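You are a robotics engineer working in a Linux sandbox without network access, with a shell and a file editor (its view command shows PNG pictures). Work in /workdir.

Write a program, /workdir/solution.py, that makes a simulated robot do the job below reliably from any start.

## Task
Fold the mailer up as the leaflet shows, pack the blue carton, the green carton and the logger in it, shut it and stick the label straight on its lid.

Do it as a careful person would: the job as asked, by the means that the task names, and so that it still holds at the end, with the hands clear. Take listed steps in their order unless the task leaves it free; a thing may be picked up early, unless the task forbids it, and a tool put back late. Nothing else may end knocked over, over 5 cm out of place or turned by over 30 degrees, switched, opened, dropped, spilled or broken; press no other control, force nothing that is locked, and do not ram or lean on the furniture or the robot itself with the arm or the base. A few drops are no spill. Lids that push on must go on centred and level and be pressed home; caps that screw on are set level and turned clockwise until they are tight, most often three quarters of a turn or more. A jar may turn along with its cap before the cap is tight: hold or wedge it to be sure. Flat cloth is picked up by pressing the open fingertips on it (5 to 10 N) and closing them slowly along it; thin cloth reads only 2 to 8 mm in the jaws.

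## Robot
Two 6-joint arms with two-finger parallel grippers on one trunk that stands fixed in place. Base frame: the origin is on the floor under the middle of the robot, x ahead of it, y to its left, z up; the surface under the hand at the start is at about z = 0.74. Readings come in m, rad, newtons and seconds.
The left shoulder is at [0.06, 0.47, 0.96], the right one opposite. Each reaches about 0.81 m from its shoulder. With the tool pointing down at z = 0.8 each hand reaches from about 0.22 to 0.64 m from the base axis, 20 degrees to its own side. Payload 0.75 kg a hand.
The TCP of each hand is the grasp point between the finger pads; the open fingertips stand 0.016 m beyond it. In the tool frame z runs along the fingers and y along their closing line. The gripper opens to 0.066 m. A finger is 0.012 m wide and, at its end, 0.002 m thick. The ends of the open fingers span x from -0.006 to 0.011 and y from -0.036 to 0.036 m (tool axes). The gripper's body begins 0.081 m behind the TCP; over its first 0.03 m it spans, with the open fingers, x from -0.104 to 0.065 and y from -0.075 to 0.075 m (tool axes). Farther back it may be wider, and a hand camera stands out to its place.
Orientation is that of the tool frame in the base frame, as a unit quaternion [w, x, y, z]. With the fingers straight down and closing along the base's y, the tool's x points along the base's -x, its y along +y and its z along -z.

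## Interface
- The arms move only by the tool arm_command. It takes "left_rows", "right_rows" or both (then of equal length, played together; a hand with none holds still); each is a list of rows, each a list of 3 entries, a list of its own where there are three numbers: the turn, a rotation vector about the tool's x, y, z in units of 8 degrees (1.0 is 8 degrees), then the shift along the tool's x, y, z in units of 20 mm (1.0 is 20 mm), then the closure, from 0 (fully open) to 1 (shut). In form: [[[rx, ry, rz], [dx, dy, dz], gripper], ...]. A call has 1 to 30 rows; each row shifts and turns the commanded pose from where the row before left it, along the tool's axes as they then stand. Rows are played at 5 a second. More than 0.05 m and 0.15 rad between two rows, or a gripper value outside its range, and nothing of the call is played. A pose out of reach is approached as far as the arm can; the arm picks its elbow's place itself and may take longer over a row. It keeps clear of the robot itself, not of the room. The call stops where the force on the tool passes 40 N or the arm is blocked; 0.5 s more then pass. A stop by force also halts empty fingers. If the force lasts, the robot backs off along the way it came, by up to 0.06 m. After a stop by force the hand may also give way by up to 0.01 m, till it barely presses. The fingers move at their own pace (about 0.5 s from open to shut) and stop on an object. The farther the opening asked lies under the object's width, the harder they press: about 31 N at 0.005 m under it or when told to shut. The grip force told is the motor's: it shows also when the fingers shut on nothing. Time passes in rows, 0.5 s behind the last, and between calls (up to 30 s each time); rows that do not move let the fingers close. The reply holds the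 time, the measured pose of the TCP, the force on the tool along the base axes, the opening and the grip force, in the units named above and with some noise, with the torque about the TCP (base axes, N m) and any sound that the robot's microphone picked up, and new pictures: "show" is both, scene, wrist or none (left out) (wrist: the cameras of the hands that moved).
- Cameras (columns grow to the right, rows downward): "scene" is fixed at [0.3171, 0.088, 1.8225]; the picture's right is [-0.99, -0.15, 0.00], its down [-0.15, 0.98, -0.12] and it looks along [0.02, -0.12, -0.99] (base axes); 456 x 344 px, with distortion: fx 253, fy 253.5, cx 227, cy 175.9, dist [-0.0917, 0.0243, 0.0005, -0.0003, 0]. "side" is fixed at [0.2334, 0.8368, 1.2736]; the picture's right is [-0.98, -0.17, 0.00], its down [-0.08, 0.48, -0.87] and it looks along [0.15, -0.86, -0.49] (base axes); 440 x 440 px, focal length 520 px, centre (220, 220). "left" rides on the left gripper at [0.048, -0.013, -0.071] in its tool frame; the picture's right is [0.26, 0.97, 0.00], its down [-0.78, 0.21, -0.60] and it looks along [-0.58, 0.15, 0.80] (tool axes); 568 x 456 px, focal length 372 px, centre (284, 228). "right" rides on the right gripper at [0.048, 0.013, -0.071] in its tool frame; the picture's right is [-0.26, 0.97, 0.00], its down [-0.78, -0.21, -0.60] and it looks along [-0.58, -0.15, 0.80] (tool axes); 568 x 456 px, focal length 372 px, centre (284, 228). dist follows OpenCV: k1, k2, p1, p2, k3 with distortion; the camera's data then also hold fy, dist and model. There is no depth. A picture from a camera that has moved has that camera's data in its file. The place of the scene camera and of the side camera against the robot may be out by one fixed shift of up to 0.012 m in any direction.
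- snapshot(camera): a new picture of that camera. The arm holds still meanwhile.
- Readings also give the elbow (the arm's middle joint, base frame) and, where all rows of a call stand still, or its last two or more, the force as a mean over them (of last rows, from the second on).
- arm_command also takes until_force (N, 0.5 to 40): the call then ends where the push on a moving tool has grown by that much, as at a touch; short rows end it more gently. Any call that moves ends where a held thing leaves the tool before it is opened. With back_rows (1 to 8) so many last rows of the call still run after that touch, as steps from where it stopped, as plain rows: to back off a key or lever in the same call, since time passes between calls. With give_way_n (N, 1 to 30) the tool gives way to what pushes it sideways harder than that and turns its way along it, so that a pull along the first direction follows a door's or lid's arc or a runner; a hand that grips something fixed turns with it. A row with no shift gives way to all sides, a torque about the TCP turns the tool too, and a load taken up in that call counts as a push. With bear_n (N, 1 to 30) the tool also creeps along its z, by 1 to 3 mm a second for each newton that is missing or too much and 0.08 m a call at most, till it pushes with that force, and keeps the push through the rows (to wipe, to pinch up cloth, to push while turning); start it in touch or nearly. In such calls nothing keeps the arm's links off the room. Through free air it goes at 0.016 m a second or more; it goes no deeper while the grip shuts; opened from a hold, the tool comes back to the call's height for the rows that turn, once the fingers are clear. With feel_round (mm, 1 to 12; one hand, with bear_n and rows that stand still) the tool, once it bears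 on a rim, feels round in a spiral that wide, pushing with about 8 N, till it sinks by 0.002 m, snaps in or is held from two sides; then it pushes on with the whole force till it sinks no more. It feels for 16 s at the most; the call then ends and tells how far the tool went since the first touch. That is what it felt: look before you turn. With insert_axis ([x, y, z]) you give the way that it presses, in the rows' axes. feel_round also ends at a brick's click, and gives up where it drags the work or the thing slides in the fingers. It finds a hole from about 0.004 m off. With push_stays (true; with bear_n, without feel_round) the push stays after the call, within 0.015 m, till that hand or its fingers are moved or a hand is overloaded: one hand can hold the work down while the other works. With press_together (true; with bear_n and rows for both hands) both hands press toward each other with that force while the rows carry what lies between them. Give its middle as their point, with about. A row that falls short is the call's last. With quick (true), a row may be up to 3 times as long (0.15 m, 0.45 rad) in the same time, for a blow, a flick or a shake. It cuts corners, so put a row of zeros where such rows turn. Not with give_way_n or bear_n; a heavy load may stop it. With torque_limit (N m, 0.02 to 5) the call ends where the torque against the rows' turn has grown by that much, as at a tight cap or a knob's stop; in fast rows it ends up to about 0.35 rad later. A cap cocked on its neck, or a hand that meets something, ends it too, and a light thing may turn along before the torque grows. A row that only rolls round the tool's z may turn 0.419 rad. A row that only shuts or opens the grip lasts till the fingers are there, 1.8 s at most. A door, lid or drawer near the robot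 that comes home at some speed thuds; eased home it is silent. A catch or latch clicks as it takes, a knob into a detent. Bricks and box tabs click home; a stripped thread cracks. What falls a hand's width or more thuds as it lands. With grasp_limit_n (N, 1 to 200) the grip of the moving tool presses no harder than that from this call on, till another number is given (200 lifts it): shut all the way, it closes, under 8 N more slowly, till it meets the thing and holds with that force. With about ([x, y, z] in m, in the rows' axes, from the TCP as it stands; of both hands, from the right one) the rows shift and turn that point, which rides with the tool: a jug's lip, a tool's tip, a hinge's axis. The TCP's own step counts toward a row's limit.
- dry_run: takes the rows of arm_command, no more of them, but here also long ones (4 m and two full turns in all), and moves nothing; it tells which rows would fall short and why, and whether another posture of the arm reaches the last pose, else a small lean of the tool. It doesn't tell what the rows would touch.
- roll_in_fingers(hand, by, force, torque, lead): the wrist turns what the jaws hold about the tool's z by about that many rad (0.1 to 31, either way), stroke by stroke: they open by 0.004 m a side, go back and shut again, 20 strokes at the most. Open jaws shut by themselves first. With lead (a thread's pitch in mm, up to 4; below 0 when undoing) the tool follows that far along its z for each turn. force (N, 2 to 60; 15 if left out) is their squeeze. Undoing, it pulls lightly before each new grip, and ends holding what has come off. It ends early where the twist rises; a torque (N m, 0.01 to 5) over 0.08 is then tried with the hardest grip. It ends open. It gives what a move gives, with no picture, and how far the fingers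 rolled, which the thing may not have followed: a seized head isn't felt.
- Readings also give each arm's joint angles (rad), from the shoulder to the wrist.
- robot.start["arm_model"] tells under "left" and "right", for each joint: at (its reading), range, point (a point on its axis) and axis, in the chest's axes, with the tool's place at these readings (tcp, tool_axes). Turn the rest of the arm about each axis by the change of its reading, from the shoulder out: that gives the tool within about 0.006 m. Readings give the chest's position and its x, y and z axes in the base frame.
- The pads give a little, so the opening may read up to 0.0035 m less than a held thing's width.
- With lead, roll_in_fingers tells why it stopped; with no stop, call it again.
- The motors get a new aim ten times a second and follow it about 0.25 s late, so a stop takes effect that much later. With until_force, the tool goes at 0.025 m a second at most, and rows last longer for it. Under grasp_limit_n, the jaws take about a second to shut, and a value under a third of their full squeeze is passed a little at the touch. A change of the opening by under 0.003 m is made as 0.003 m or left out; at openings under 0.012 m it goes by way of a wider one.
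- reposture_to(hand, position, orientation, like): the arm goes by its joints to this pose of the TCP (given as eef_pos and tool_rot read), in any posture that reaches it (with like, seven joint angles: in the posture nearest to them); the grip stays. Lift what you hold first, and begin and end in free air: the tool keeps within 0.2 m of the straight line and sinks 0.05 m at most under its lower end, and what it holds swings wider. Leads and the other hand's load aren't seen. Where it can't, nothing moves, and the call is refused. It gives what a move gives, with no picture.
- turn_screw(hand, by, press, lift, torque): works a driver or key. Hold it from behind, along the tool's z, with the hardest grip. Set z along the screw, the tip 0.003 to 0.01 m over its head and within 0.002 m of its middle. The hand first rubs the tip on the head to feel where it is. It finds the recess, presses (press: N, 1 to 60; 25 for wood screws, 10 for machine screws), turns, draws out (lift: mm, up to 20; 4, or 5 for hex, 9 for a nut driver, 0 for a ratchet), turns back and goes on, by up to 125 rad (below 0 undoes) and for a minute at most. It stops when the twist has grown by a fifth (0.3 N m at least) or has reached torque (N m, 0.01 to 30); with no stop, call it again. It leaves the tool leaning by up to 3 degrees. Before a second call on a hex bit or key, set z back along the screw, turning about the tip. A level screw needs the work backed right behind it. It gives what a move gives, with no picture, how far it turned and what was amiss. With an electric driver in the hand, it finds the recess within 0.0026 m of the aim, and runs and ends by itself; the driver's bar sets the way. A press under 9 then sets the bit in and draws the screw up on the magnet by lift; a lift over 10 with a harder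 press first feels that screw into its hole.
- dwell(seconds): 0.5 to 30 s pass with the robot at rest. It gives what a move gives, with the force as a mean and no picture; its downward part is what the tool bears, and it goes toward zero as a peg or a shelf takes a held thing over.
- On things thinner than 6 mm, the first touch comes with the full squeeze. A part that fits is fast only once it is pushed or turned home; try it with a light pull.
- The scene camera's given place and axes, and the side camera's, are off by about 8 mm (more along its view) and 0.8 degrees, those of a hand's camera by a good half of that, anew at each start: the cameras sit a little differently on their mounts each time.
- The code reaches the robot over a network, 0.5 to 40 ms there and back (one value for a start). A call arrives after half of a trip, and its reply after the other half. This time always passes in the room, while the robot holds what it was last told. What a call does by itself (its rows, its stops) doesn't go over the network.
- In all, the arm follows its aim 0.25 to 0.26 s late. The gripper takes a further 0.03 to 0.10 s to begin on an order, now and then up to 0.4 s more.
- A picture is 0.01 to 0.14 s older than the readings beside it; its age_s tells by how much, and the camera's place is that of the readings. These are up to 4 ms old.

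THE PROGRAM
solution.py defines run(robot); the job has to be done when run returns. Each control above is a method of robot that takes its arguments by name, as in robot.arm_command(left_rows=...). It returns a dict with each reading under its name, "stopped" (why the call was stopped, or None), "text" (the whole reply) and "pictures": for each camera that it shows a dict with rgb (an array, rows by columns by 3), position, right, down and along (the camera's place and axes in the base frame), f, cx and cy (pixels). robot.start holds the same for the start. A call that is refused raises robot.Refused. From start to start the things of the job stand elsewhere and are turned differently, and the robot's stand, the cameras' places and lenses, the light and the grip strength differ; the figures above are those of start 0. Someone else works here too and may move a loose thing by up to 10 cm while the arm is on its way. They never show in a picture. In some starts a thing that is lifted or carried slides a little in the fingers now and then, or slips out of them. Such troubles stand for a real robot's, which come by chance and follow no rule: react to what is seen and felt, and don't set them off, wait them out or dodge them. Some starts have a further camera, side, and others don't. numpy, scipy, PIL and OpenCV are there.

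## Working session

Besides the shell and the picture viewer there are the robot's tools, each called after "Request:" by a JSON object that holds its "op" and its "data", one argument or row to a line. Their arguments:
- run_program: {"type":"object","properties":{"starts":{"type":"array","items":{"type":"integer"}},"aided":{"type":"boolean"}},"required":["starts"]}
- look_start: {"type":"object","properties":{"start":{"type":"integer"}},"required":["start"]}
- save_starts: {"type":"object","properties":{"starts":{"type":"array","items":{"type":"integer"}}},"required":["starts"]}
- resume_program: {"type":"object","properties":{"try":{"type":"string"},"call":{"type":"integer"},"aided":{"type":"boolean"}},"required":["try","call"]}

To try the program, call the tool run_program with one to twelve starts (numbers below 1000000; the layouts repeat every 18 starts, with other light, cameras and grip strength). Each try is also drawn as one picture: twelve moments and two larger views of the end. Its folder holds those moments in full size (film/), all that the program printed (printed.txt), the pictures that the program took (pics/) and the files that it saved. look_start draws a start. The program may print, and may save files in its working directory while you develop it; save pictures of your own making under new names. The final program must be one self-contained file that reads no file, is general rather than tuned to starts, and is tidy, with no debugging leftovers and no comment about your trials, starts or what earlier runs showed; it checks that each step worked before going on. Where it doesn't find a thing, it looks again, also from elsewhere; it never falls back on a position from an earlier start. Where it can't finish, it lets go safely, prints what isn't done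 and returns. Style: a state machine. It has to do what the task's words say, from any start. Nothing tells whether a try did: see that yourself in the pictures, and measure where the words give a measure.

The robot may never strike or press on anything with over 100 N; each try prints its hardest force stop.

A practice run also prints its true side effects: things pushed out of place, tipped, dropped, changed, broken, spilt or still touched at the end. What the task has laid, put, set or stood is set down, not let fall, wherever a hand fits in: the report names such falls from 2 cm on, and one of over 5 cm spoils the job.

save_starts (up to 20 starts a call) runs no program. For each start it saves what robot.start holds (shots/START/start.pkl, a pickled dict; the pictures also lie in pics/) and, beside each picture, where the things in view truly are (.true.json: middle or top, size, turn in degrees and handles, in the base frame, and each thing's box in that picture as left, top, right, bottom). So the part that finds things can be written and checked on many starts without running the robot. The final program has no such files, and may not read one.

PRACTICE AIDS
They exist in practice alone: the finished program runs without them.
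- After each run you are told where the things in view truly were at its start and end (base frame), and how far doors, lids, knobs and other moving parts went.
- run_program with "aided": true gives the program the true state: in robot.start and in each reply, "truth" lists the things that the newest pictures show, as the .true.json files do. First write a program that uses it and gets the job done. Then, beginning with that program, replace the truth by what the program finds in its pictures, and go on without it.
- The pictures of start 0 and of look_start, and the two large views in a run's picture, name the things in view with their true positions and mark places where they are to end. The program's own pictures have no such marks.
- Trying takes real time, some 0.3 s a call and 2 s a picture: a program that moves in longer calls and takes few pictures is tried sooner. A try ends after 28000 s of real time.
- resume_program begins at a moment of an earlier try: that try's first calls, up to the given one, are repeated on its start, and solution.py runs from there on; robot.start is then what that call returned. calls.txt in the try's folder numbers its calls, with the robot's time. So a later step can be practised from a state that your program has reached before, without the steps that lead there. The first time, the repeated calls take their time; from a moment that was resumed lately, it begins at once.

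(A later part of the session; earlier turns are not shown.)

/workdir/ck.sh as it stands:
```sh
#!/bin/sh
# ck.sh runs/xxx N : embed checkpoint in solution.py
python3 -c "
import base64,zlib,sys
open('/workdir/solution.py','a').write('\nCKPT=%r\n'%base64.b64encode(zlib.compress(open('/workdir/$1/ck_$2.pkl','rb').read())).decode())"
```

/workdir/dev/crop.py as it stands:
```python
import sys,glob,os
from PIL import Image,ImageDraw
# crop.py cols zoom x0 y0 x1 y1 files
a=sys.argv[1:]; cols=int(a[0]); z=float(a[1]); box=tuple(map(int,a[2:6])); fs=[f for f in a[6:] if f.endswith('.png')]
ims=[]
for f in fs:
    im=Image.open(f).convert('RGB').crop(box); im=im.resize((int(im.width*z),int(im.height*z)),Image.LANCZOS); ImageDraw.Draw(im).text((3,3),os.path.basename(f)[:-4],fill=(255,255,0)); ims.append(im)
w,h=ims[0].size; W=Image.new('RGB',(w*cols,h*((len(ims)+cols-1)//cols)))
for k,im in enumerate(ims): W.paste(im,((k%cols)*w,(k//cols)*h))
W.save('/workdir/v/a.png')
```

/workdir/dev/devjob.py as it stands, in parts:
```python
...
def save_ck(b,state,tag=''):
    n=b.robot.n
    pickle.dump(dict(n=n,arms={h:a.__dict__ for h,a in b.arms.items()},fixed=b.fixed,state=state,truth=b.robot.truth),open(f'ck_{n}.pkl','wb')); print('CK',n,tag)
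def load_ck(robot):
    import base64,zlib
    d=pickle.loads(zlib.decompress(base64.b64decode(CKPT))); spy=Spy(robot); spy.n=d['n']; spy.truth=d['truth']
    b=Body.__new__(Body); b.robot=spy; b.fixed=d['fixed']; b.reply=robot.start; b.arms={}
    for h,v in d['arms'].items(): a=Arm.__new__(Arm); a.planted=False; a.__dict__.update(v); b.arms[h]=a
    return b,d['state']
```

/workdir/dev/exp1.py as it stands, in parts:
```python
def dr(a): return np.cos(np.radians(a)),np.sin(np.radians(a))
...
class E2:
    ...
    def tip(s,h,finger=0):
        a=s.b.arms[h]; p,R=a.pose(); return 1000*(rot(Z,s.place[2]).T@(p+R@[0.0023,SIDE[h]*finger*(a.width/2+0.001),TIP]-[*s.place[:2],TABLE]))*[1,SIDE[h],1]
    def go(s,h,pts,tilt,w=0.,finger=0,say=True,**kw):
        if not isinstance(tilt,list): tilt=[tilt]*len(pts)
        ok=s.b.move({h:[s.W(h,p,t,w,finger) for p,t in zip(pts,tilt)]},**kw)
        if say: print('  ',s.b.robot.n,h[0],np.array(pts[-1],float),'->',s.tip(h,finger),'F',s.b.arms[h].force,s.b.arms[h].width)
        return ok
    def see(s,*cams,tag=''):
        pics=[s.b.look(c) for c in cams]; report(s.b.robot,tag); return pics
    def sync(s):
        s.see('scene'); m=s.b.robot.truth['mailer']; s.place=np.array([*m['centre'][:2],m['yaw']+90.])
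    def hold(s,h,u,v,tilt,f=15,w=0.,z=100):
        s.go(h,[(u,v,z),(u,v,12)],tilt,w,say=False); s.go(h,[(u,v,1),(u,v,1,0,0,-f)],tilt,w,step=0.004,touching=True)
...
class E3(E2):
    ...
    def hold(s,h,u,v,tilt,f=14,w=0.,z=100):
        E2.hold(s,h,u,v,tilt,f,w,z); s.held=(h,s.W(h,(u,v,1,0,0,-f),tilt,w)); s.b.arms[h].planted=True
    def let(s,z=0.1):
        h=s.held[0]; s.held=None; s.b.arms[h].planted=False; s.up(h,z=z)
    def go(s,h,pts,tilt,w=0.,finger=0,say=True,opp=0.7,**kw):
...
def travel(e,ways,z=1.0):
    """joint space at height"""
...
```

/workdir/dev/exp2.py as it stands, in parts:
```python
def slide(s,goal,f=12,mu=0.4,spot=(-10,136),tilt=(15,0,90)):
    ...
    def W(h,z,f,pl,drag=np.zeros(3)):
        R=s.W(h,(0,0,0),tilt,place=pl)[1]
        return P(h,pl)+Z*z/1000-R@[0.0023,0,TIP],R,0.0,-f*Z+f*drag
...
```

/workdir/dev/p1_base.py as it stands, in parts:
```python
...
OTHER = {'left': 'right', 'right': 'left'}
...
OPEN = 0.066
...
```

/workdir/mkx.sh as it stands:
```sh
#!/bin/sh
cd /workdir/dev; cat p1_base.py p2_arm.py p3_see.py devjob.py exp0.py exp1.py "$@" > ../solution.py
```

```bash
cd /workdir && head -42 runs/053_start17/printed.txt | cut -c1-170
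```

```text
[223]  Lbear=79 Lfear=81 Ltop=1 Rbear=79 Rfear=78 | [0.364, 0.022, 0.742] 0.0 tilt 0
   slid [410.5  19.    0.1]
[230]  Lbear=79 Lfear=81 Rbear=79 Rfear=77 tuck=15 | [0.411, 0.02, 0.741] 0.0 tilt 0
   233 l [-10.  45.   1.   0.   0. -16.] -> [-11.3  45.4   1.1] F [-1.2  2.7 23.4] w39.8
[234]  back=72 front=76 Lbear=79 Lfear=81 Rbear=79 Rfear=77 | [0.411, 0.019, 0.741] 0.0 tilt 0
[243]  back=72 front=76 Lbear=79 Lfear=81 Rbear=79 Rfear=77 tuck=14 | [0.412, 0.019, 0.741] 0.0 tilt 0
   246 r [-10.  45.   1.   0.   0. -16.] -> [-12.4  45.7   2.4] F [-1.  -2.8 22.3] w40.6
[247]  back=72 front=76 Lfear=81 Rbear=79 Rfear=77 Rtop=6 | [0.412, 0.02, 0.741] 0.0 tilt 0
[256]  back=72 front=76 Lbear=79 Lfear=81 Linner=-2 Rbear=79 Rfear=77 Rinner=-2 Rtop=6 tuck=14 | [0.413, 0.019, 0.741] 0.0 tilt 0
[257]  back=72 front=76 Linner=-2 Rbear=79 Rfear=77 Rtop=6 tuck=14 | [0.413, 0.019, 0.741] 0.0 tilt 0
CK 257 
   260 r [ 7.  99.  53.4  0.  -0.4 -3. ] -> [  5.9 101.1  51. ] F [-1.8 -2.3  6.2] w53.9
   261 r [ 7.  86.  53.4  0.  -0.6 -4. ] -> [ 7.3 89.4 51.7] F [-5.5 -8.1  4.7] w53.9
[262]  back=70 front=77 Linner=-2 Ltop=6 Rbear=99 Rfear=93 Rinner=-2 Rtop=6 tuck=14 | [0.413, 0.02, 0.741] 0.0 tilt 0
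   263 r [  6.8  86.   52.8   0.   -1.5 -10. ] -> [ 6.6 86.4 50.5] F [ 3.   1.5 13. ] w49.8
[264]  back=73 front=78 Linner=-2 Rbear=103 Rfear=96 Rinner=-2 Rtop=6 | [0.413, 0.02, 0.741] 0.0 tilt 0
   265 r [  6.   86.   50.7   0.   -2.2 -15. ] -> [ 6.3 85.6 49.1] F [ 7.6  5.7 18.5] w45.1
[266]  back=76 front=81 Linner=-2 Rbear=105 Rfear=97 Rinner=-2 Rtop=6 | [0.413, 0.02, 0.741] 0.0 tilt 0
   267 r [  5.1  86.   47.5   0.   -2.7 -18. ] -> [ 4.1 85.9 45.3] F [ 9.3  5.9 21.2] w33.1
[268]  back=85 front=86 Linner=-2 lid=-2 Rbear=104 Rfear=97 Rinner=-2 Rwing=-5 Rtop=6 | [0.413, 0.02, 0.741] 0.0 tilt 0
   269 r [  4.6  86.   45.8   0.   -2.7 -18. ] -> [ 3.5 90.5 44.3] F [ 8.   4.5 12.3] w29.0
[270]  back=88 front=87 Linner=-2 lid=-3 Rbear=97 Rfear=91 Rinner=-2 Rwing=-4 Rtop=6 | [0.413, 0.02, 0.741] 0.0 tilt 0
[272]  back=88 front=87 Linner=-2 lid=-3 Rbear=97 Rfear=91 Rinner=-2 Rwing=-4 Rtop=6 | [0.413, 0.02, 0.741] 0.0 tilt 0
   274 l [-16. 125.  94.   0.  -2.   0.] -> [-18.  120.6  95. ] F [-5.2  3.   1.1] w51.7 | H [ 3.4 90.3 44.3] [ 8.2  3.4 11.3]
[275]  back=88 Lfear=81 Linner=-2 Ltop=6 Rbear=97 Rfear=92 Rinner=-2 Rwing=-3 Rtop=6 | [0.413, 0.02, 0.741] 0.0 tilt 0
   276 l [-16.   53.8  66.5   0.   -1.5  -3. ] -> [-19.9  52.   61.8] F [-4.1  5.6  3.1] w48.8 | H [ 3.1 90.5 44.4] [ 3.8  0.7 10.2]
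[277]  front=87 Lbear=79 Lfear=88 Rbear=97 Rfear=91 Rwing=-3 Rtop=6 | [0.412, 0.02, 0.741] 0.0 tilt 0
   278 l [-16.   56.   39.6   0.   -0.4  -2.6] -> [-18.3  54.8  35.4] F [-4.8  6.7  2.3] w40.8 | H [ 3.1 90.7 44.4] [ 6.5  2.4 10.4]
[279]  front=87 Lbear=79 Lfear=87 Ltop=6 Rbear=97 Rfear=91 Rwing=-3 Rtop=6 | [0.412, 0.02, 0.741] 0.0 tilt 0
   280 l [-16.   80.7  21.6   0.    0.   -3.5] -> [-17.4  82.3  16.1] F [ 5.4 -8.  -5.2] w14.9 | H [ 3.  90.8 44.3] [ 7.3  3.9 10.4]
[281]  front=87 Lbear=79 Lfear=84 Ltop=6 Rbear=96 Rfear=91 Rwing=-3 Rtop=6 | [0.412, 0.02, 0.741] 0.0 tilt 0
   282 l [-16.   92.4  22.    0.    0.   -3. ] -> [-17.7  93.5  17.3] F [ 3.2 -4.   0.7] w2.2 | H [ 2.9 90.9 44.2] [ 7.2  3.7 11.2]
[283]  Lbear=79 Lfear=89 Linner=-2 Ltop=6 Rbear=96 Rfear=91 Rwing=-3 Rtop=6 | [0.412, 0.02, 0.742] 0.0 tilt 0
   284 l [-16.   92.4  19.    0.    0.  -18. ] -> [-16.3  95.7  13.7] F [ 3.9 -3.2 21.1] w2.2 | H [ 1.5 90.8 43.3] [ 4.6  2.5 10.4]
[285]  Lbear=79 Lfear=86 Linner=-2 Ltop=6 Rbear=96 Rfear=90 Rwing=-4 Rtop=6 | [0.411, 0.02, 0.741] 0.0 tilt 0
[290]  back=89 front=77 Lbear=79 Lfear=81 Ltop=6 lid=-1 Rbear=79 Rfear=78 Rinner=-2 Rwing=-2 Router=1 Rtop=6 tuck=14 | [0.411, 0.021, 0.741] 0.0 tilt 0
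[291]  front=77 Lbear=79 Lfear=81 lid=-1 Rbear=79 Rfear=78 Rwing=-2 tuck=14 | [0.411, 0.021, 0.741] 0.0 tilt 0
CK 291 
   294 l [-10.  52.   1.   0.   0. -16.] -> [-11.3  53.9   0.7] F [ 0.9 -0.6 26. ] w40.6
   296 r [-16. 125.  94.   0.  -2.   0.] -> [-20.3 122.5  92.5] F [-5.9 -6.2  2.4] w52.2 | H [-11.3  53.9   0.8] [-5.3  6.2 25. ]
[297]  back=77 front=77 Lbear=79 Lfear=81 Linner=-2 Ltop=6 lid=-1 Rfear=78 Rinner=-1 Rtop=6 tuck=14 | [0.412, 0.021, 0.741] 0.0 tilt 0
   298 r [-16.   53.8  66.5   0.   -1.5  -3. ] -> [-20.7  53.8  59.6] F [-4.5 -7.1  2.8] w50.3 | H [-11.3  53.9   0.8] [-1.1  1.6 25. ]
```

```bash
cd /workdir && cat > dev/e32.py <<'EOF'
def lift(a,F=6):
    R=np.interp(a,(0,20,60,90),(114.8,113,98,95)); c,s=dr(a); H=np.interp(a,(20,50),(F,0)); V=np.interp(a,(0,6),(0,1.4))
    return (-6,95.8+R*c+1.4*s,np.interp(a,(0,10),(-1.5,-2))+R*s,0,-H*c-V*s,-H*s+V*c),(np.interp(a,(0,25),(5,22)),np.interp(a,(20,70),(0,10)),0),np.interp(a,(50,90),(OPEN,0.035)),1
def sweep(e,h,f,L,look=True,**k):
    P=[f(a) for a in L]; e.go(h,[p[0] for p in P],[p[1] for p in P],[p[2] for p in P],P[0][3],touching=True,step=0.006,opp=0.5,say=look,**k)
    if look: e.see(h)
def raise_side(e,h,F):
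    b=e.b; o=OTHER[h]; HT=(0,3,-90); T=(5,0,0); u=-6
    e.travel({o:e.W(o,(-10,45,110),HT,0.04),h:e.W(h,(u,217,90),T,OPEN,1)})
    e.hold(o,-10,45,HT,16,0.04); e.sync()
    e.go(h,[(u,216,10)],T,OPEN,1,say=False)
    e.go(h,[(u,216,0),(u,216,-1,0,0,-3)],T,OPEN,1,step=0.002,touching=True); z0=e.tip(h,1)[2]
    e.go(h,[(u,216,z0,0,0,-1),(u,211,z0,0,-2,-1),(u,211,z0,0,-F,0)],T,OPEN,1,step=0.002,touching=True,rest=1); e.see(h)
    for L in ([2,4],[8],[14],[20],[30]): sweep(e,h,lambda a:lift(a,F),L)
    e.go(h,[(u,235,85),(u,235,140)],(22,10,0),0.035,1,step=0.012,say=False); e.let(); e.see(h)
def run(robot):
    b,place=load_ck(robot); e=E3(b,place); e.sync()
    e.slide(np.array([0.41,0.02,0.])); save_ck(b,e.place)
    raise_side(e,'right',6); raise_side(e,'left',6)
EOF
./mkx.sh exp2.py e32.py && ./ck.sh runs/045_start17 222
```

```text
(no output)
```

Request:
{"op": "resume_program", "data": {
  "try": "045_start17",
  "call": 222,
  "aided": true
}}

```text
start 17: the program ran to its end; ended at 411 s after 50 calls; force stops 0; side effects: none; picture: runs/054_start17/film.png
truly, at the start (base frame, m): mailer middle [0.34, 0.048, 0.741], turned -90.0 degrees; blue carton middle [0.439, 0.474, 0.763], turned -26.0 degrees; mailer inside top [0.344, 0.048, 0.743], turned -90.0 degrees; green carton middle [0.406, 0.407, 0.758], turned -26.0 degrees; logger middle [0.374, 0.342, 0.757], turned -26.0 degrees; label middle [0.359, -0.316, 0.815], turned -83.0 degrees; mailer front wall middle [0.258, 0.048, 0.741], turned to -0.0 degrees (shut 90.0, open 0.0); mailer right front ear middle [0.26, -0.068, 0.741], turned to -0.0 degrees (shut 90.0, open 0.0); mailer right outer wall middle [0.34, -0.075, 0.741], turned to -0.0 degrees (shut 90.0,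 open 0.0); mailer right wall top middle [0.34, -0.106, 0.741], turned to 0.0 degrees (shut 90.0, open 0.0); mailer back wall middle [0.421, 0.049, 0.741], turned to -0.0 degrees (shut 90.0, open 0.0); mailer right inner wall middle [0.34, -0.136, 0.741], turned to 0.0 degrees (shut 90.0, open 0.0); mailer right back ear middle [0.42, -0.067, 0.741], turned to 0.0 degrees (shut 90.0, open 0.0); mailer left front ear middle [0.259, 0.164, 0.741], turned to -0.0 degrees (shut 90.0, open 0.0); mailer left outer wall middle [0.339, 0.172, 0.741], turned to -0.0 degrees (shut 90.0, open 0.0); mailer left wall top middle [0.339, 0.203, 0.741], turned to 0.0 degrees (shut 90.0, open 0.0)
truly, at the end (base frame, m): mailer middle [0.415, 0.021, 0.741], turned -90.0 degrees; blue carton middle [0.439, 0.474, 0.763], turned -26.0 degrees; mailer inside top [0.419, 0.021, 0.743], turned -90.0 degrees; green carton middle [0.406, 0.407, 0.758], turned -26.0 degrees; logger middle [0.374, 0.342, 0.757], turned -26.0 degrees; label middle [0.359, -0.316, 0.815], turned -83.0 degrees; mailer right front ear middle [0.377, -0.077, 0.772], turned to 77.4 degrees (shut 90.0, open 0.0); mailer lid middle [0.502, 0.021, 0.844], turned to 0.2 degrees (shut 90.0, open 0.0); mailer right back ear middle [0.455, -0.076, 0.774], turned to 78.8 degrees (shut 90.0, open 0.0); mailer front wall middle [0.354, 0.02, 0.768], turned to 76.3 degrees (shut 90.0, open 0.0); mailer right lid wing middle [0.503, -0.084, 0.845], turned to 0.3 degrees (shut 90.0, open 0.0); mailer back wall middle [0.478, 0.021, 0.768], turned to 71.8 degrees (shut 90.0, open 0.0); mailer tuck flap middle [0.52, 0.021, 0.917], turned to 14.5 degrees (shut 90.0, open 0.0); mailer right outer wall middle [0.415, -0.103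, 0.742], turned to 0.7 degrees (shut 90.0, open 0.0); mailer right wall top middle [0.415, -0.134, 0.742], turned to -0.5 degrees (shut 90.0, open 0.0); mailer left inner wall middle [0.414, 0.205, 0.744], turned to -0.1 degrees (shut 90.0, open 0.0)
truly, parts that move: mailer front wall turns from 90 (shut) to 0 (open) degrees: -0 at the start, -0 to 76.3 on the way, 76.3 at the end; mailer right front ear turns from 90 (shut) to 0 (open) degrees: -0 at the start, -0 to 77.5 on the way, 77.4 at the end; mailer right outer wall turns from 90 (shut) to 0 (open) degrees: -0 at the start, -0 to 2.9 on the way, 0.7 at the end; mailer right wall top turns from 90 (shut) to 0 (open) degrees: 0 at the start, -0.5 to 11.4 on the way, -0.5 at the end; mailer back wall turns from 90 (shut) to 0 (open) degrees: -0 at the start, -0 to 71.9 on the way, 71.8 at the end; mailer right inner wall turns from 90 (shut) to 0 (open) degrees: 0 at the start, -0.4 to 11.1 on the way, -0.4 at the end; mailer right back ear turns from 90 (shut) to 0 (open) degrees: 0 at the start, 0 to 78.9 on the way, 78.8 at the end; mailer left front ear turns from 90 (shut) to 0 (open) degrees: -0 at the start, -0 to 81.1 on the way, 81 at the end
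  38.7] F [ 8.1  7.5 -5.2] w66.0 | H [-10.2  46.4   1. ] [-1.8  4.8 25.3]
[246]  back=72 front=76 Lbear=79 Lfear=81 Rbear=79 Rfear=77 Router=1 | [0.413, 0.021, 0.741] 1.0 tilt 0
   247 r [ -6.  191.1  52.6   0.   -4.2  -0.8] -> [ -8.9 183.9  53.7] F [ 7.6  7.  -3.2] w66.0 | H [-10.1  46.4   1. ] [ 1.5  2.2 25.2]
[248]  back=72 front=76 Lbear=79 Lfear=81 Rbear=79 Rfear=77 Router=1 | [0.413, 0.021, 0.741] 1.0 tilt 0
[251]  back=72 front=76 Lbear=79 Lfear=81 Rfear=77 tuck=15 | [0.414, 0.02, 0.741] 1.0 tilt 0
   254 r [-10.  45.   1.   0.   0. -16.] -> [-11.9  44.3   2.5] F [-1.4 -2.6 23.9] w40.6
[255]  back=72 front=76 Lfear=81 Rbear=79 Rfear=77 Router=1 | [0.414, 0.021, 0.741] 1.0 tilt 0
   257 l [ -6. 216.  -1.   0.   0.  -3.] -> [ -8.  216.2  -1.8] F [-4.   3.4  8.8] w65.8 | H [-13.7  45.1   2.5] [-2.  -1.1 23.1]
   258 l [ -6.  211.   -1.8   0.   -6.    0. ] -> [ -5.7 210.1  -0.7] F [-3.6  8.7 -3.1] w66.0 | H [-13.3  45.2   2.6] [ -6.2 -12.7  25.1]
[259]  back=72 front=76 Lbear=79 Lfear=81 Rbear=79 Rfear=77 Router=1 | [0.415, 0.021, 0.741] 0.0 tilt 0
   260 l [ -6.  210.1   6.3   0.   -6.1   0.5] -> [ -5.1 210.    6. ] F [ 7.8  1.4 -4.9] w66.0 | H [-13.2  45.2   2.5] [-0.1 -3.3 26.7]
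[261]  back=72 front=76 Lbear=79 Lfear=81 Linner=1 Louter=2 Ltop=2 Rbear=79 Rfear=77 Router=1 | [0.415, 0.021, 0.741] 0.0 tilt 0
   262 l [ -6.  209.   14.    0.   -6.1   0.6] -> [ -4.7 208.4  14.7] F [ 7.3  1.9 -4.4] w66.0 | H [-13.1  45.4   2.4] [-0.2 -3.5 28. ]
[263]  back=72 front=76 Lbear=79 Lfear=81 Linner=6 Louter=2 Ltop=6 Rbear=79 Rfear=77 Router=1 | [0.415, 0.021, 0.741] 0.0 tilt 0
   264 l [ -6.  206.3  25.5   0.   -6.2  -0.1] -> [ -4.8 203.9  27.4] F [ 8.4  0.7 -3.2] w66.0 | H [-13.1  45.4   2.4] [-0.1 -2.2 25.6]
[265]  back=72 front=76 Lbear=79 Lfear=81 Linner=12 Louter=3 Ltop=12 Rbear=79 Rfear=77 Router=1 | [0.415, 0.02, 0.741] 0.0 tilt 0
   266 l [ -6.  202.5  36.6   0.   -6.1  -0.7] -> [ -4.8 199.5  38.3] F [ 8.9  0.  -2.6] w66.0 | H [-13.1  45.4   2.4] [-0.9 -2.9 27.1]
[267]  back=72 front=76 Lbear=79 Lfear=81 Linner=14 Louter=7 Ltop=15 Rbear=79 Rfear=77 Router=1 | [0.415, 0.02, 0.741] 0.0 tilt 0
   268 l [ -6.  191.1  52.6   0.   -4.2  -0.8] -> [ -4.9 191.8  53. ] F [ 8.7 -0.4 -2.7] w66.0 | H [-13.2  45.4   2.4] [-1.  -3.9 26.1]
[269]  back=72 front=76 Lbear=79 Lfear=81 Linner=15 Louter=13 Ltop=19 Rbear=79 Rfear=77 Router=1 | [0.415, 0.02, 0.741] 0.0 tilt 0
[272]  back=72 front=76 Lfear=81 Rbear=79 Rfear=77 Router=1 tuck=14 | [0.415, 0.021, 0.741] 0.0 tilt 0
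```

```bash
cd /workdir && head -12 runs/054_start17/printed.txt | cut -c1-150; python3 dev/crop.py 4 1.6 150 80 370 260 $(ls runs/054_start17/pics/*right.png | head -4) $(ls runs/054_start17/pics/*left.png | head -4)
```

```text
[223]  Lbear=79 Lfear=81 Ltop=1 Rbear=79 Rfear=78 | [0.364, 0.022, 0.742] 0.0 tilt 0
   slid [411.9  19.8   0.2]
[230]  Lbear=79 Lfear=81 Rbear=79 Rfear=77 tuck=15 | [0.413, 0.02, 0.742] 0.0 tilt 0
CK 230 
   233 l [-10.  45.   1.   0.   0. -16.] -> [-10.6  46.1   1.1] F [ 0.8 -1.1 23. ] w39.6
[234]  back=72 front=76 Lbear=79 Lfear=81 Rbear=79 Rfear=77 | [0.413, 0.02, 0.741] 0.0 tilt 0
   236 r [ -6. 216.  -1.   0.   0.  -3.] -> [ -7.3 215.8  -2.4] F [1.6 0.9 7.1] w65.8 | H [-10.6  46.2   1.1] [ 4.4 -4.3 23.2]
   237 r [ -6.  211.   -2.4   0.   -6.    0. ] -> [ -4.4 209.7  -0.8] F [ 0.  -7.1 -3.9] w66.0 | H [-10.3  46.4   1. ] [ 2.6  2.4 26.7]
[238]  back=72 front=76 Lbear=79 Lfear=81 Rbear=79 Rfear=77 | [0.413, 0.021, 0.741] 0.0 tilt 0
   239 r [ -6.  210.1   6.3   0.   -6.1   0.5] -> [ -3.4 209.5   7.3] F [ 9.4  2.3 -5.2] w66.0 | H [-10.2  46.5   1. ] [-2.1  6.8 24.8]
[240]  back=72 front=76 Lbear=79 Lfear=81 Rbear=79 Rfear=77 Rinner=2 Router=2 Rtop=2 | [0.413, 0.021, 0.741] 1.0 tilt 0
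   241 r [ -6.  209.   14.    0.   -6.1   0.6] -> [ -2.9 208.2  15.1] F [ 7.8  1.3 -3.2] w66.0 | H [-10.2  46.5   1. ] [-1.2  7.  25.5]
```

View /workdir/v/a.png

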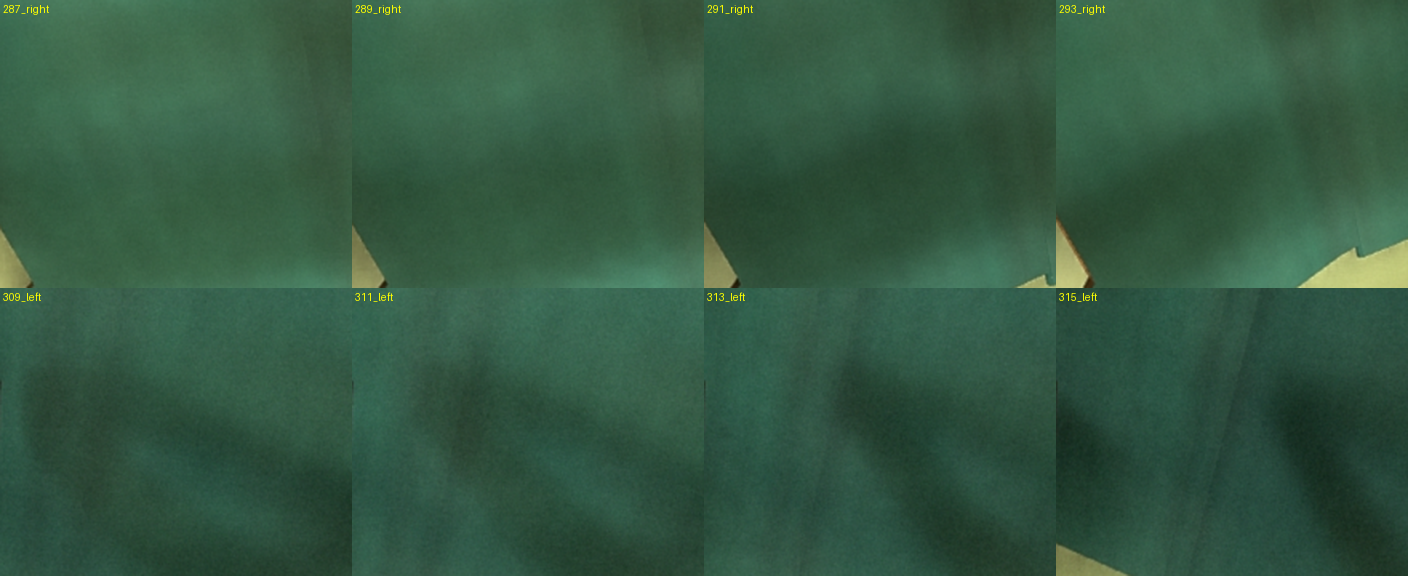

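```bash
cd /workdir; ls dev; cat dev/p1_base.py
```

```text
base.py
cal.py
cam.py
chk.py
crop.py
devjob.py
e1.py
e10.py
e11.py
e12.py
e13.py
e14.py
e15.py
e16.py
e17.py
e18.py
e19.py
e2.py
e20.py
e21.py
e22.py
e23.py
e24.py
e25.py
e26.py
e27.py
e28.py
e29.py
e3.py
e30.py
e31.py
e32.py
e4.py
e5.py
e6.py
e7.py
e8.py
e9.py
exp0.py
exp1.py
exp2.py
fit.py
mock.py
model.py
mont.py
mot.py
p1_base.py
p2_arm.py
p3_see.py
t1.py
t10.py
t11.py
t12.py
t13.py
t14.py
t15.py
t16.py
t17.py
t18.py
t19.py
t2.py
t20.py
t21.py
t22.py
t23.py
t3.py
t4.py
t5.py
t6.py
t7.py
t8.py
t9.py
util.py
import re

import cv2
import numpy as np
from scipy.optimize import least_squares
from scipy.spatial.transform import Rotation

HANDS = ('left', 'right')
SIDE = {'left': 1, 'right': -1}
OTHER = {'left': 'right', 'right': 'left'}
X, Y, Z = np.eye(3)
DOWN = np.diag([-1.0, 1.0, -1.0])
TABLE = 0.74
CARD = 0.0028
OPEN = 0.066
TIP = 0.016


class Trouble(Exception):
    """A step did not work and cannot be mended."""


# ---------------------------------------------------------------- geometry

def unit(v):
    v = np.asarray(v, float)
    return v / np.linalg.norm(v)


def from_rotvec(v):
    return cv2.Rodrigues(np.asarray(v, float))[0]


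def to_rotvec(R):
    return Rotation.from_matrix(R).as_rotvec()


def from_quat(q):
    return Rotation.from_quat([q[1], q[2], q[3], q[0]]).as_matrix()


def rot(axis, degrees):
    return from_rotvec(unit(axis) * np.radians(degrees))


def frame(z, y):
    """Tool orientation with the fingers along z and the closing line as near to y as it can be."""
    z = unit(z)
    y = unit(np.asarray(y, float) - z * np.dot(y, z))
    return np.column_stack([np.cross(y, z), y, z])


def wrap(degrees, period=360.0):
    return (degrees + period / 2) % period - period / 2


def mm(*values):
    return np.array(values, float) / 1000


# ---------------------------------------------------------------- the blank

def make_blank():
    """Each panel's parent, a point and the axis of its crease, and its outline on the flat blank.

    The mailer's frame has u toward the lid, v to the left and its origin under the middle of the floor.
    """
    def mirrored(half):
        return half + [(u, -v) for u, v in reversed(half)]

    panels = {
        'floor': (None, (0, 0), (0, 1), mirrored([(-54, 95.8), (54, 95.8)])),
        'front': ('floor', (-54, 0), (0, 1),
                  mirrored([(-54, 92.4), (-108.8, 92.4), (-108.8, 12), (-101, 8.5), (-98, 3)])),
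        'back': ('floor', (54, 0), (0, -1), mirrored([(54, 92.4), (108.9, 92.4)])),
        'lid': ('back', (108.9, 0), (0, -1), mirrored([(108.9, 84.4), (214.3, 84.4)])),
        'tuck': ('lid', (214.3, 0), (0, -1),
                 mirrored([(214.3, 80), (240, 80), (249, 78), (256, 73), (261, 66), (263, 58)]))}
    ear = [(56.8, 92.4), (56.8, 138), (61, 142), (91, 142), (105.3, 118), (107, 92.4)]
    wing = [(112, 84.4), (114, 93), (121, 104), (137, 119), (156.5, 130), (191, 130), (207, 84.4)]
    inner = [(51, 157.4), (48.5, 210.6), (38, 210.6), (36.5, 213.4), (20, 213.4), (18.5, 210.6)]
    for side, s in SIDE.items():
        for name, parent, v, outline in (
                ('back ear', 'back', 92.4, ear),
                ('front ear', 'front', 92.4, [(-u, v) for u, v in ear]),
                ('wing', 'lid', 84.4, wing),
                ('outer', 'floor', 95.8, [(-55, 95.8), (55, 95.8), (55, 150.8), (-55, 150.8)]),
                ('top', side + ' outer', 150.8, [(-51, 150.8), (51, 150.8), (51, 157.4), (-51, 157.4)]),
                ('inner', side + ' top', 157.4, inner + [(-u, v) for u, v in reversed(inner)])):
            panels[side + ' ' + name] = (parent, (0, s * v), (s, 0), [(u, s * v) for u, v in outline])
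    half = CARD * 500
    return {name: (parent, mm(*point, half), np.array([*axis, 0.0]), np.array([mm(u, v, half) for u, v in outline]))
            for name, (parent, point, axis, outline) in panels.items()}


BLANK = make_blank()


def panel_poses(angles):
    """Turn and shift that take each panel from the flat blank to its place, for crease angles in degrees."""
    poses = {'floor': (np.eye(3), np.zeros(3))}
    for name, (parent, point, axis, _) in BLANK.items():
        if parent:
            R, t = poses[parent]
            fold = from_rotvec(axis * np.radians(angles.get(name, 0.0)))
            poses[name] = (R @ fold, t + R @ (point - fold @ point))
    return poses


def outline_samples(outline, step=0.005):
    """Points along an outline, and its counter-clockwise direction at each."""
    ahead = np.roll(outline, -1, 0)
    sense = np.sign(np.cross(outline, ahead)[:, 2].sum())
    points, directions = [], []
    for a, b in zip(outline, ahead):
        count = max(1, round(np.linalg.norm(b - a) / step))
        points += [a + (b - a) * (i + 0.5) / count for i in range(count)]
        directions += [unit(b - a) * sense] * count
    return np.array(points), np.array(directions)


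SAMPLES = {name: outline_samples(panel[3]) for name, panel in BLANK.items()}
```

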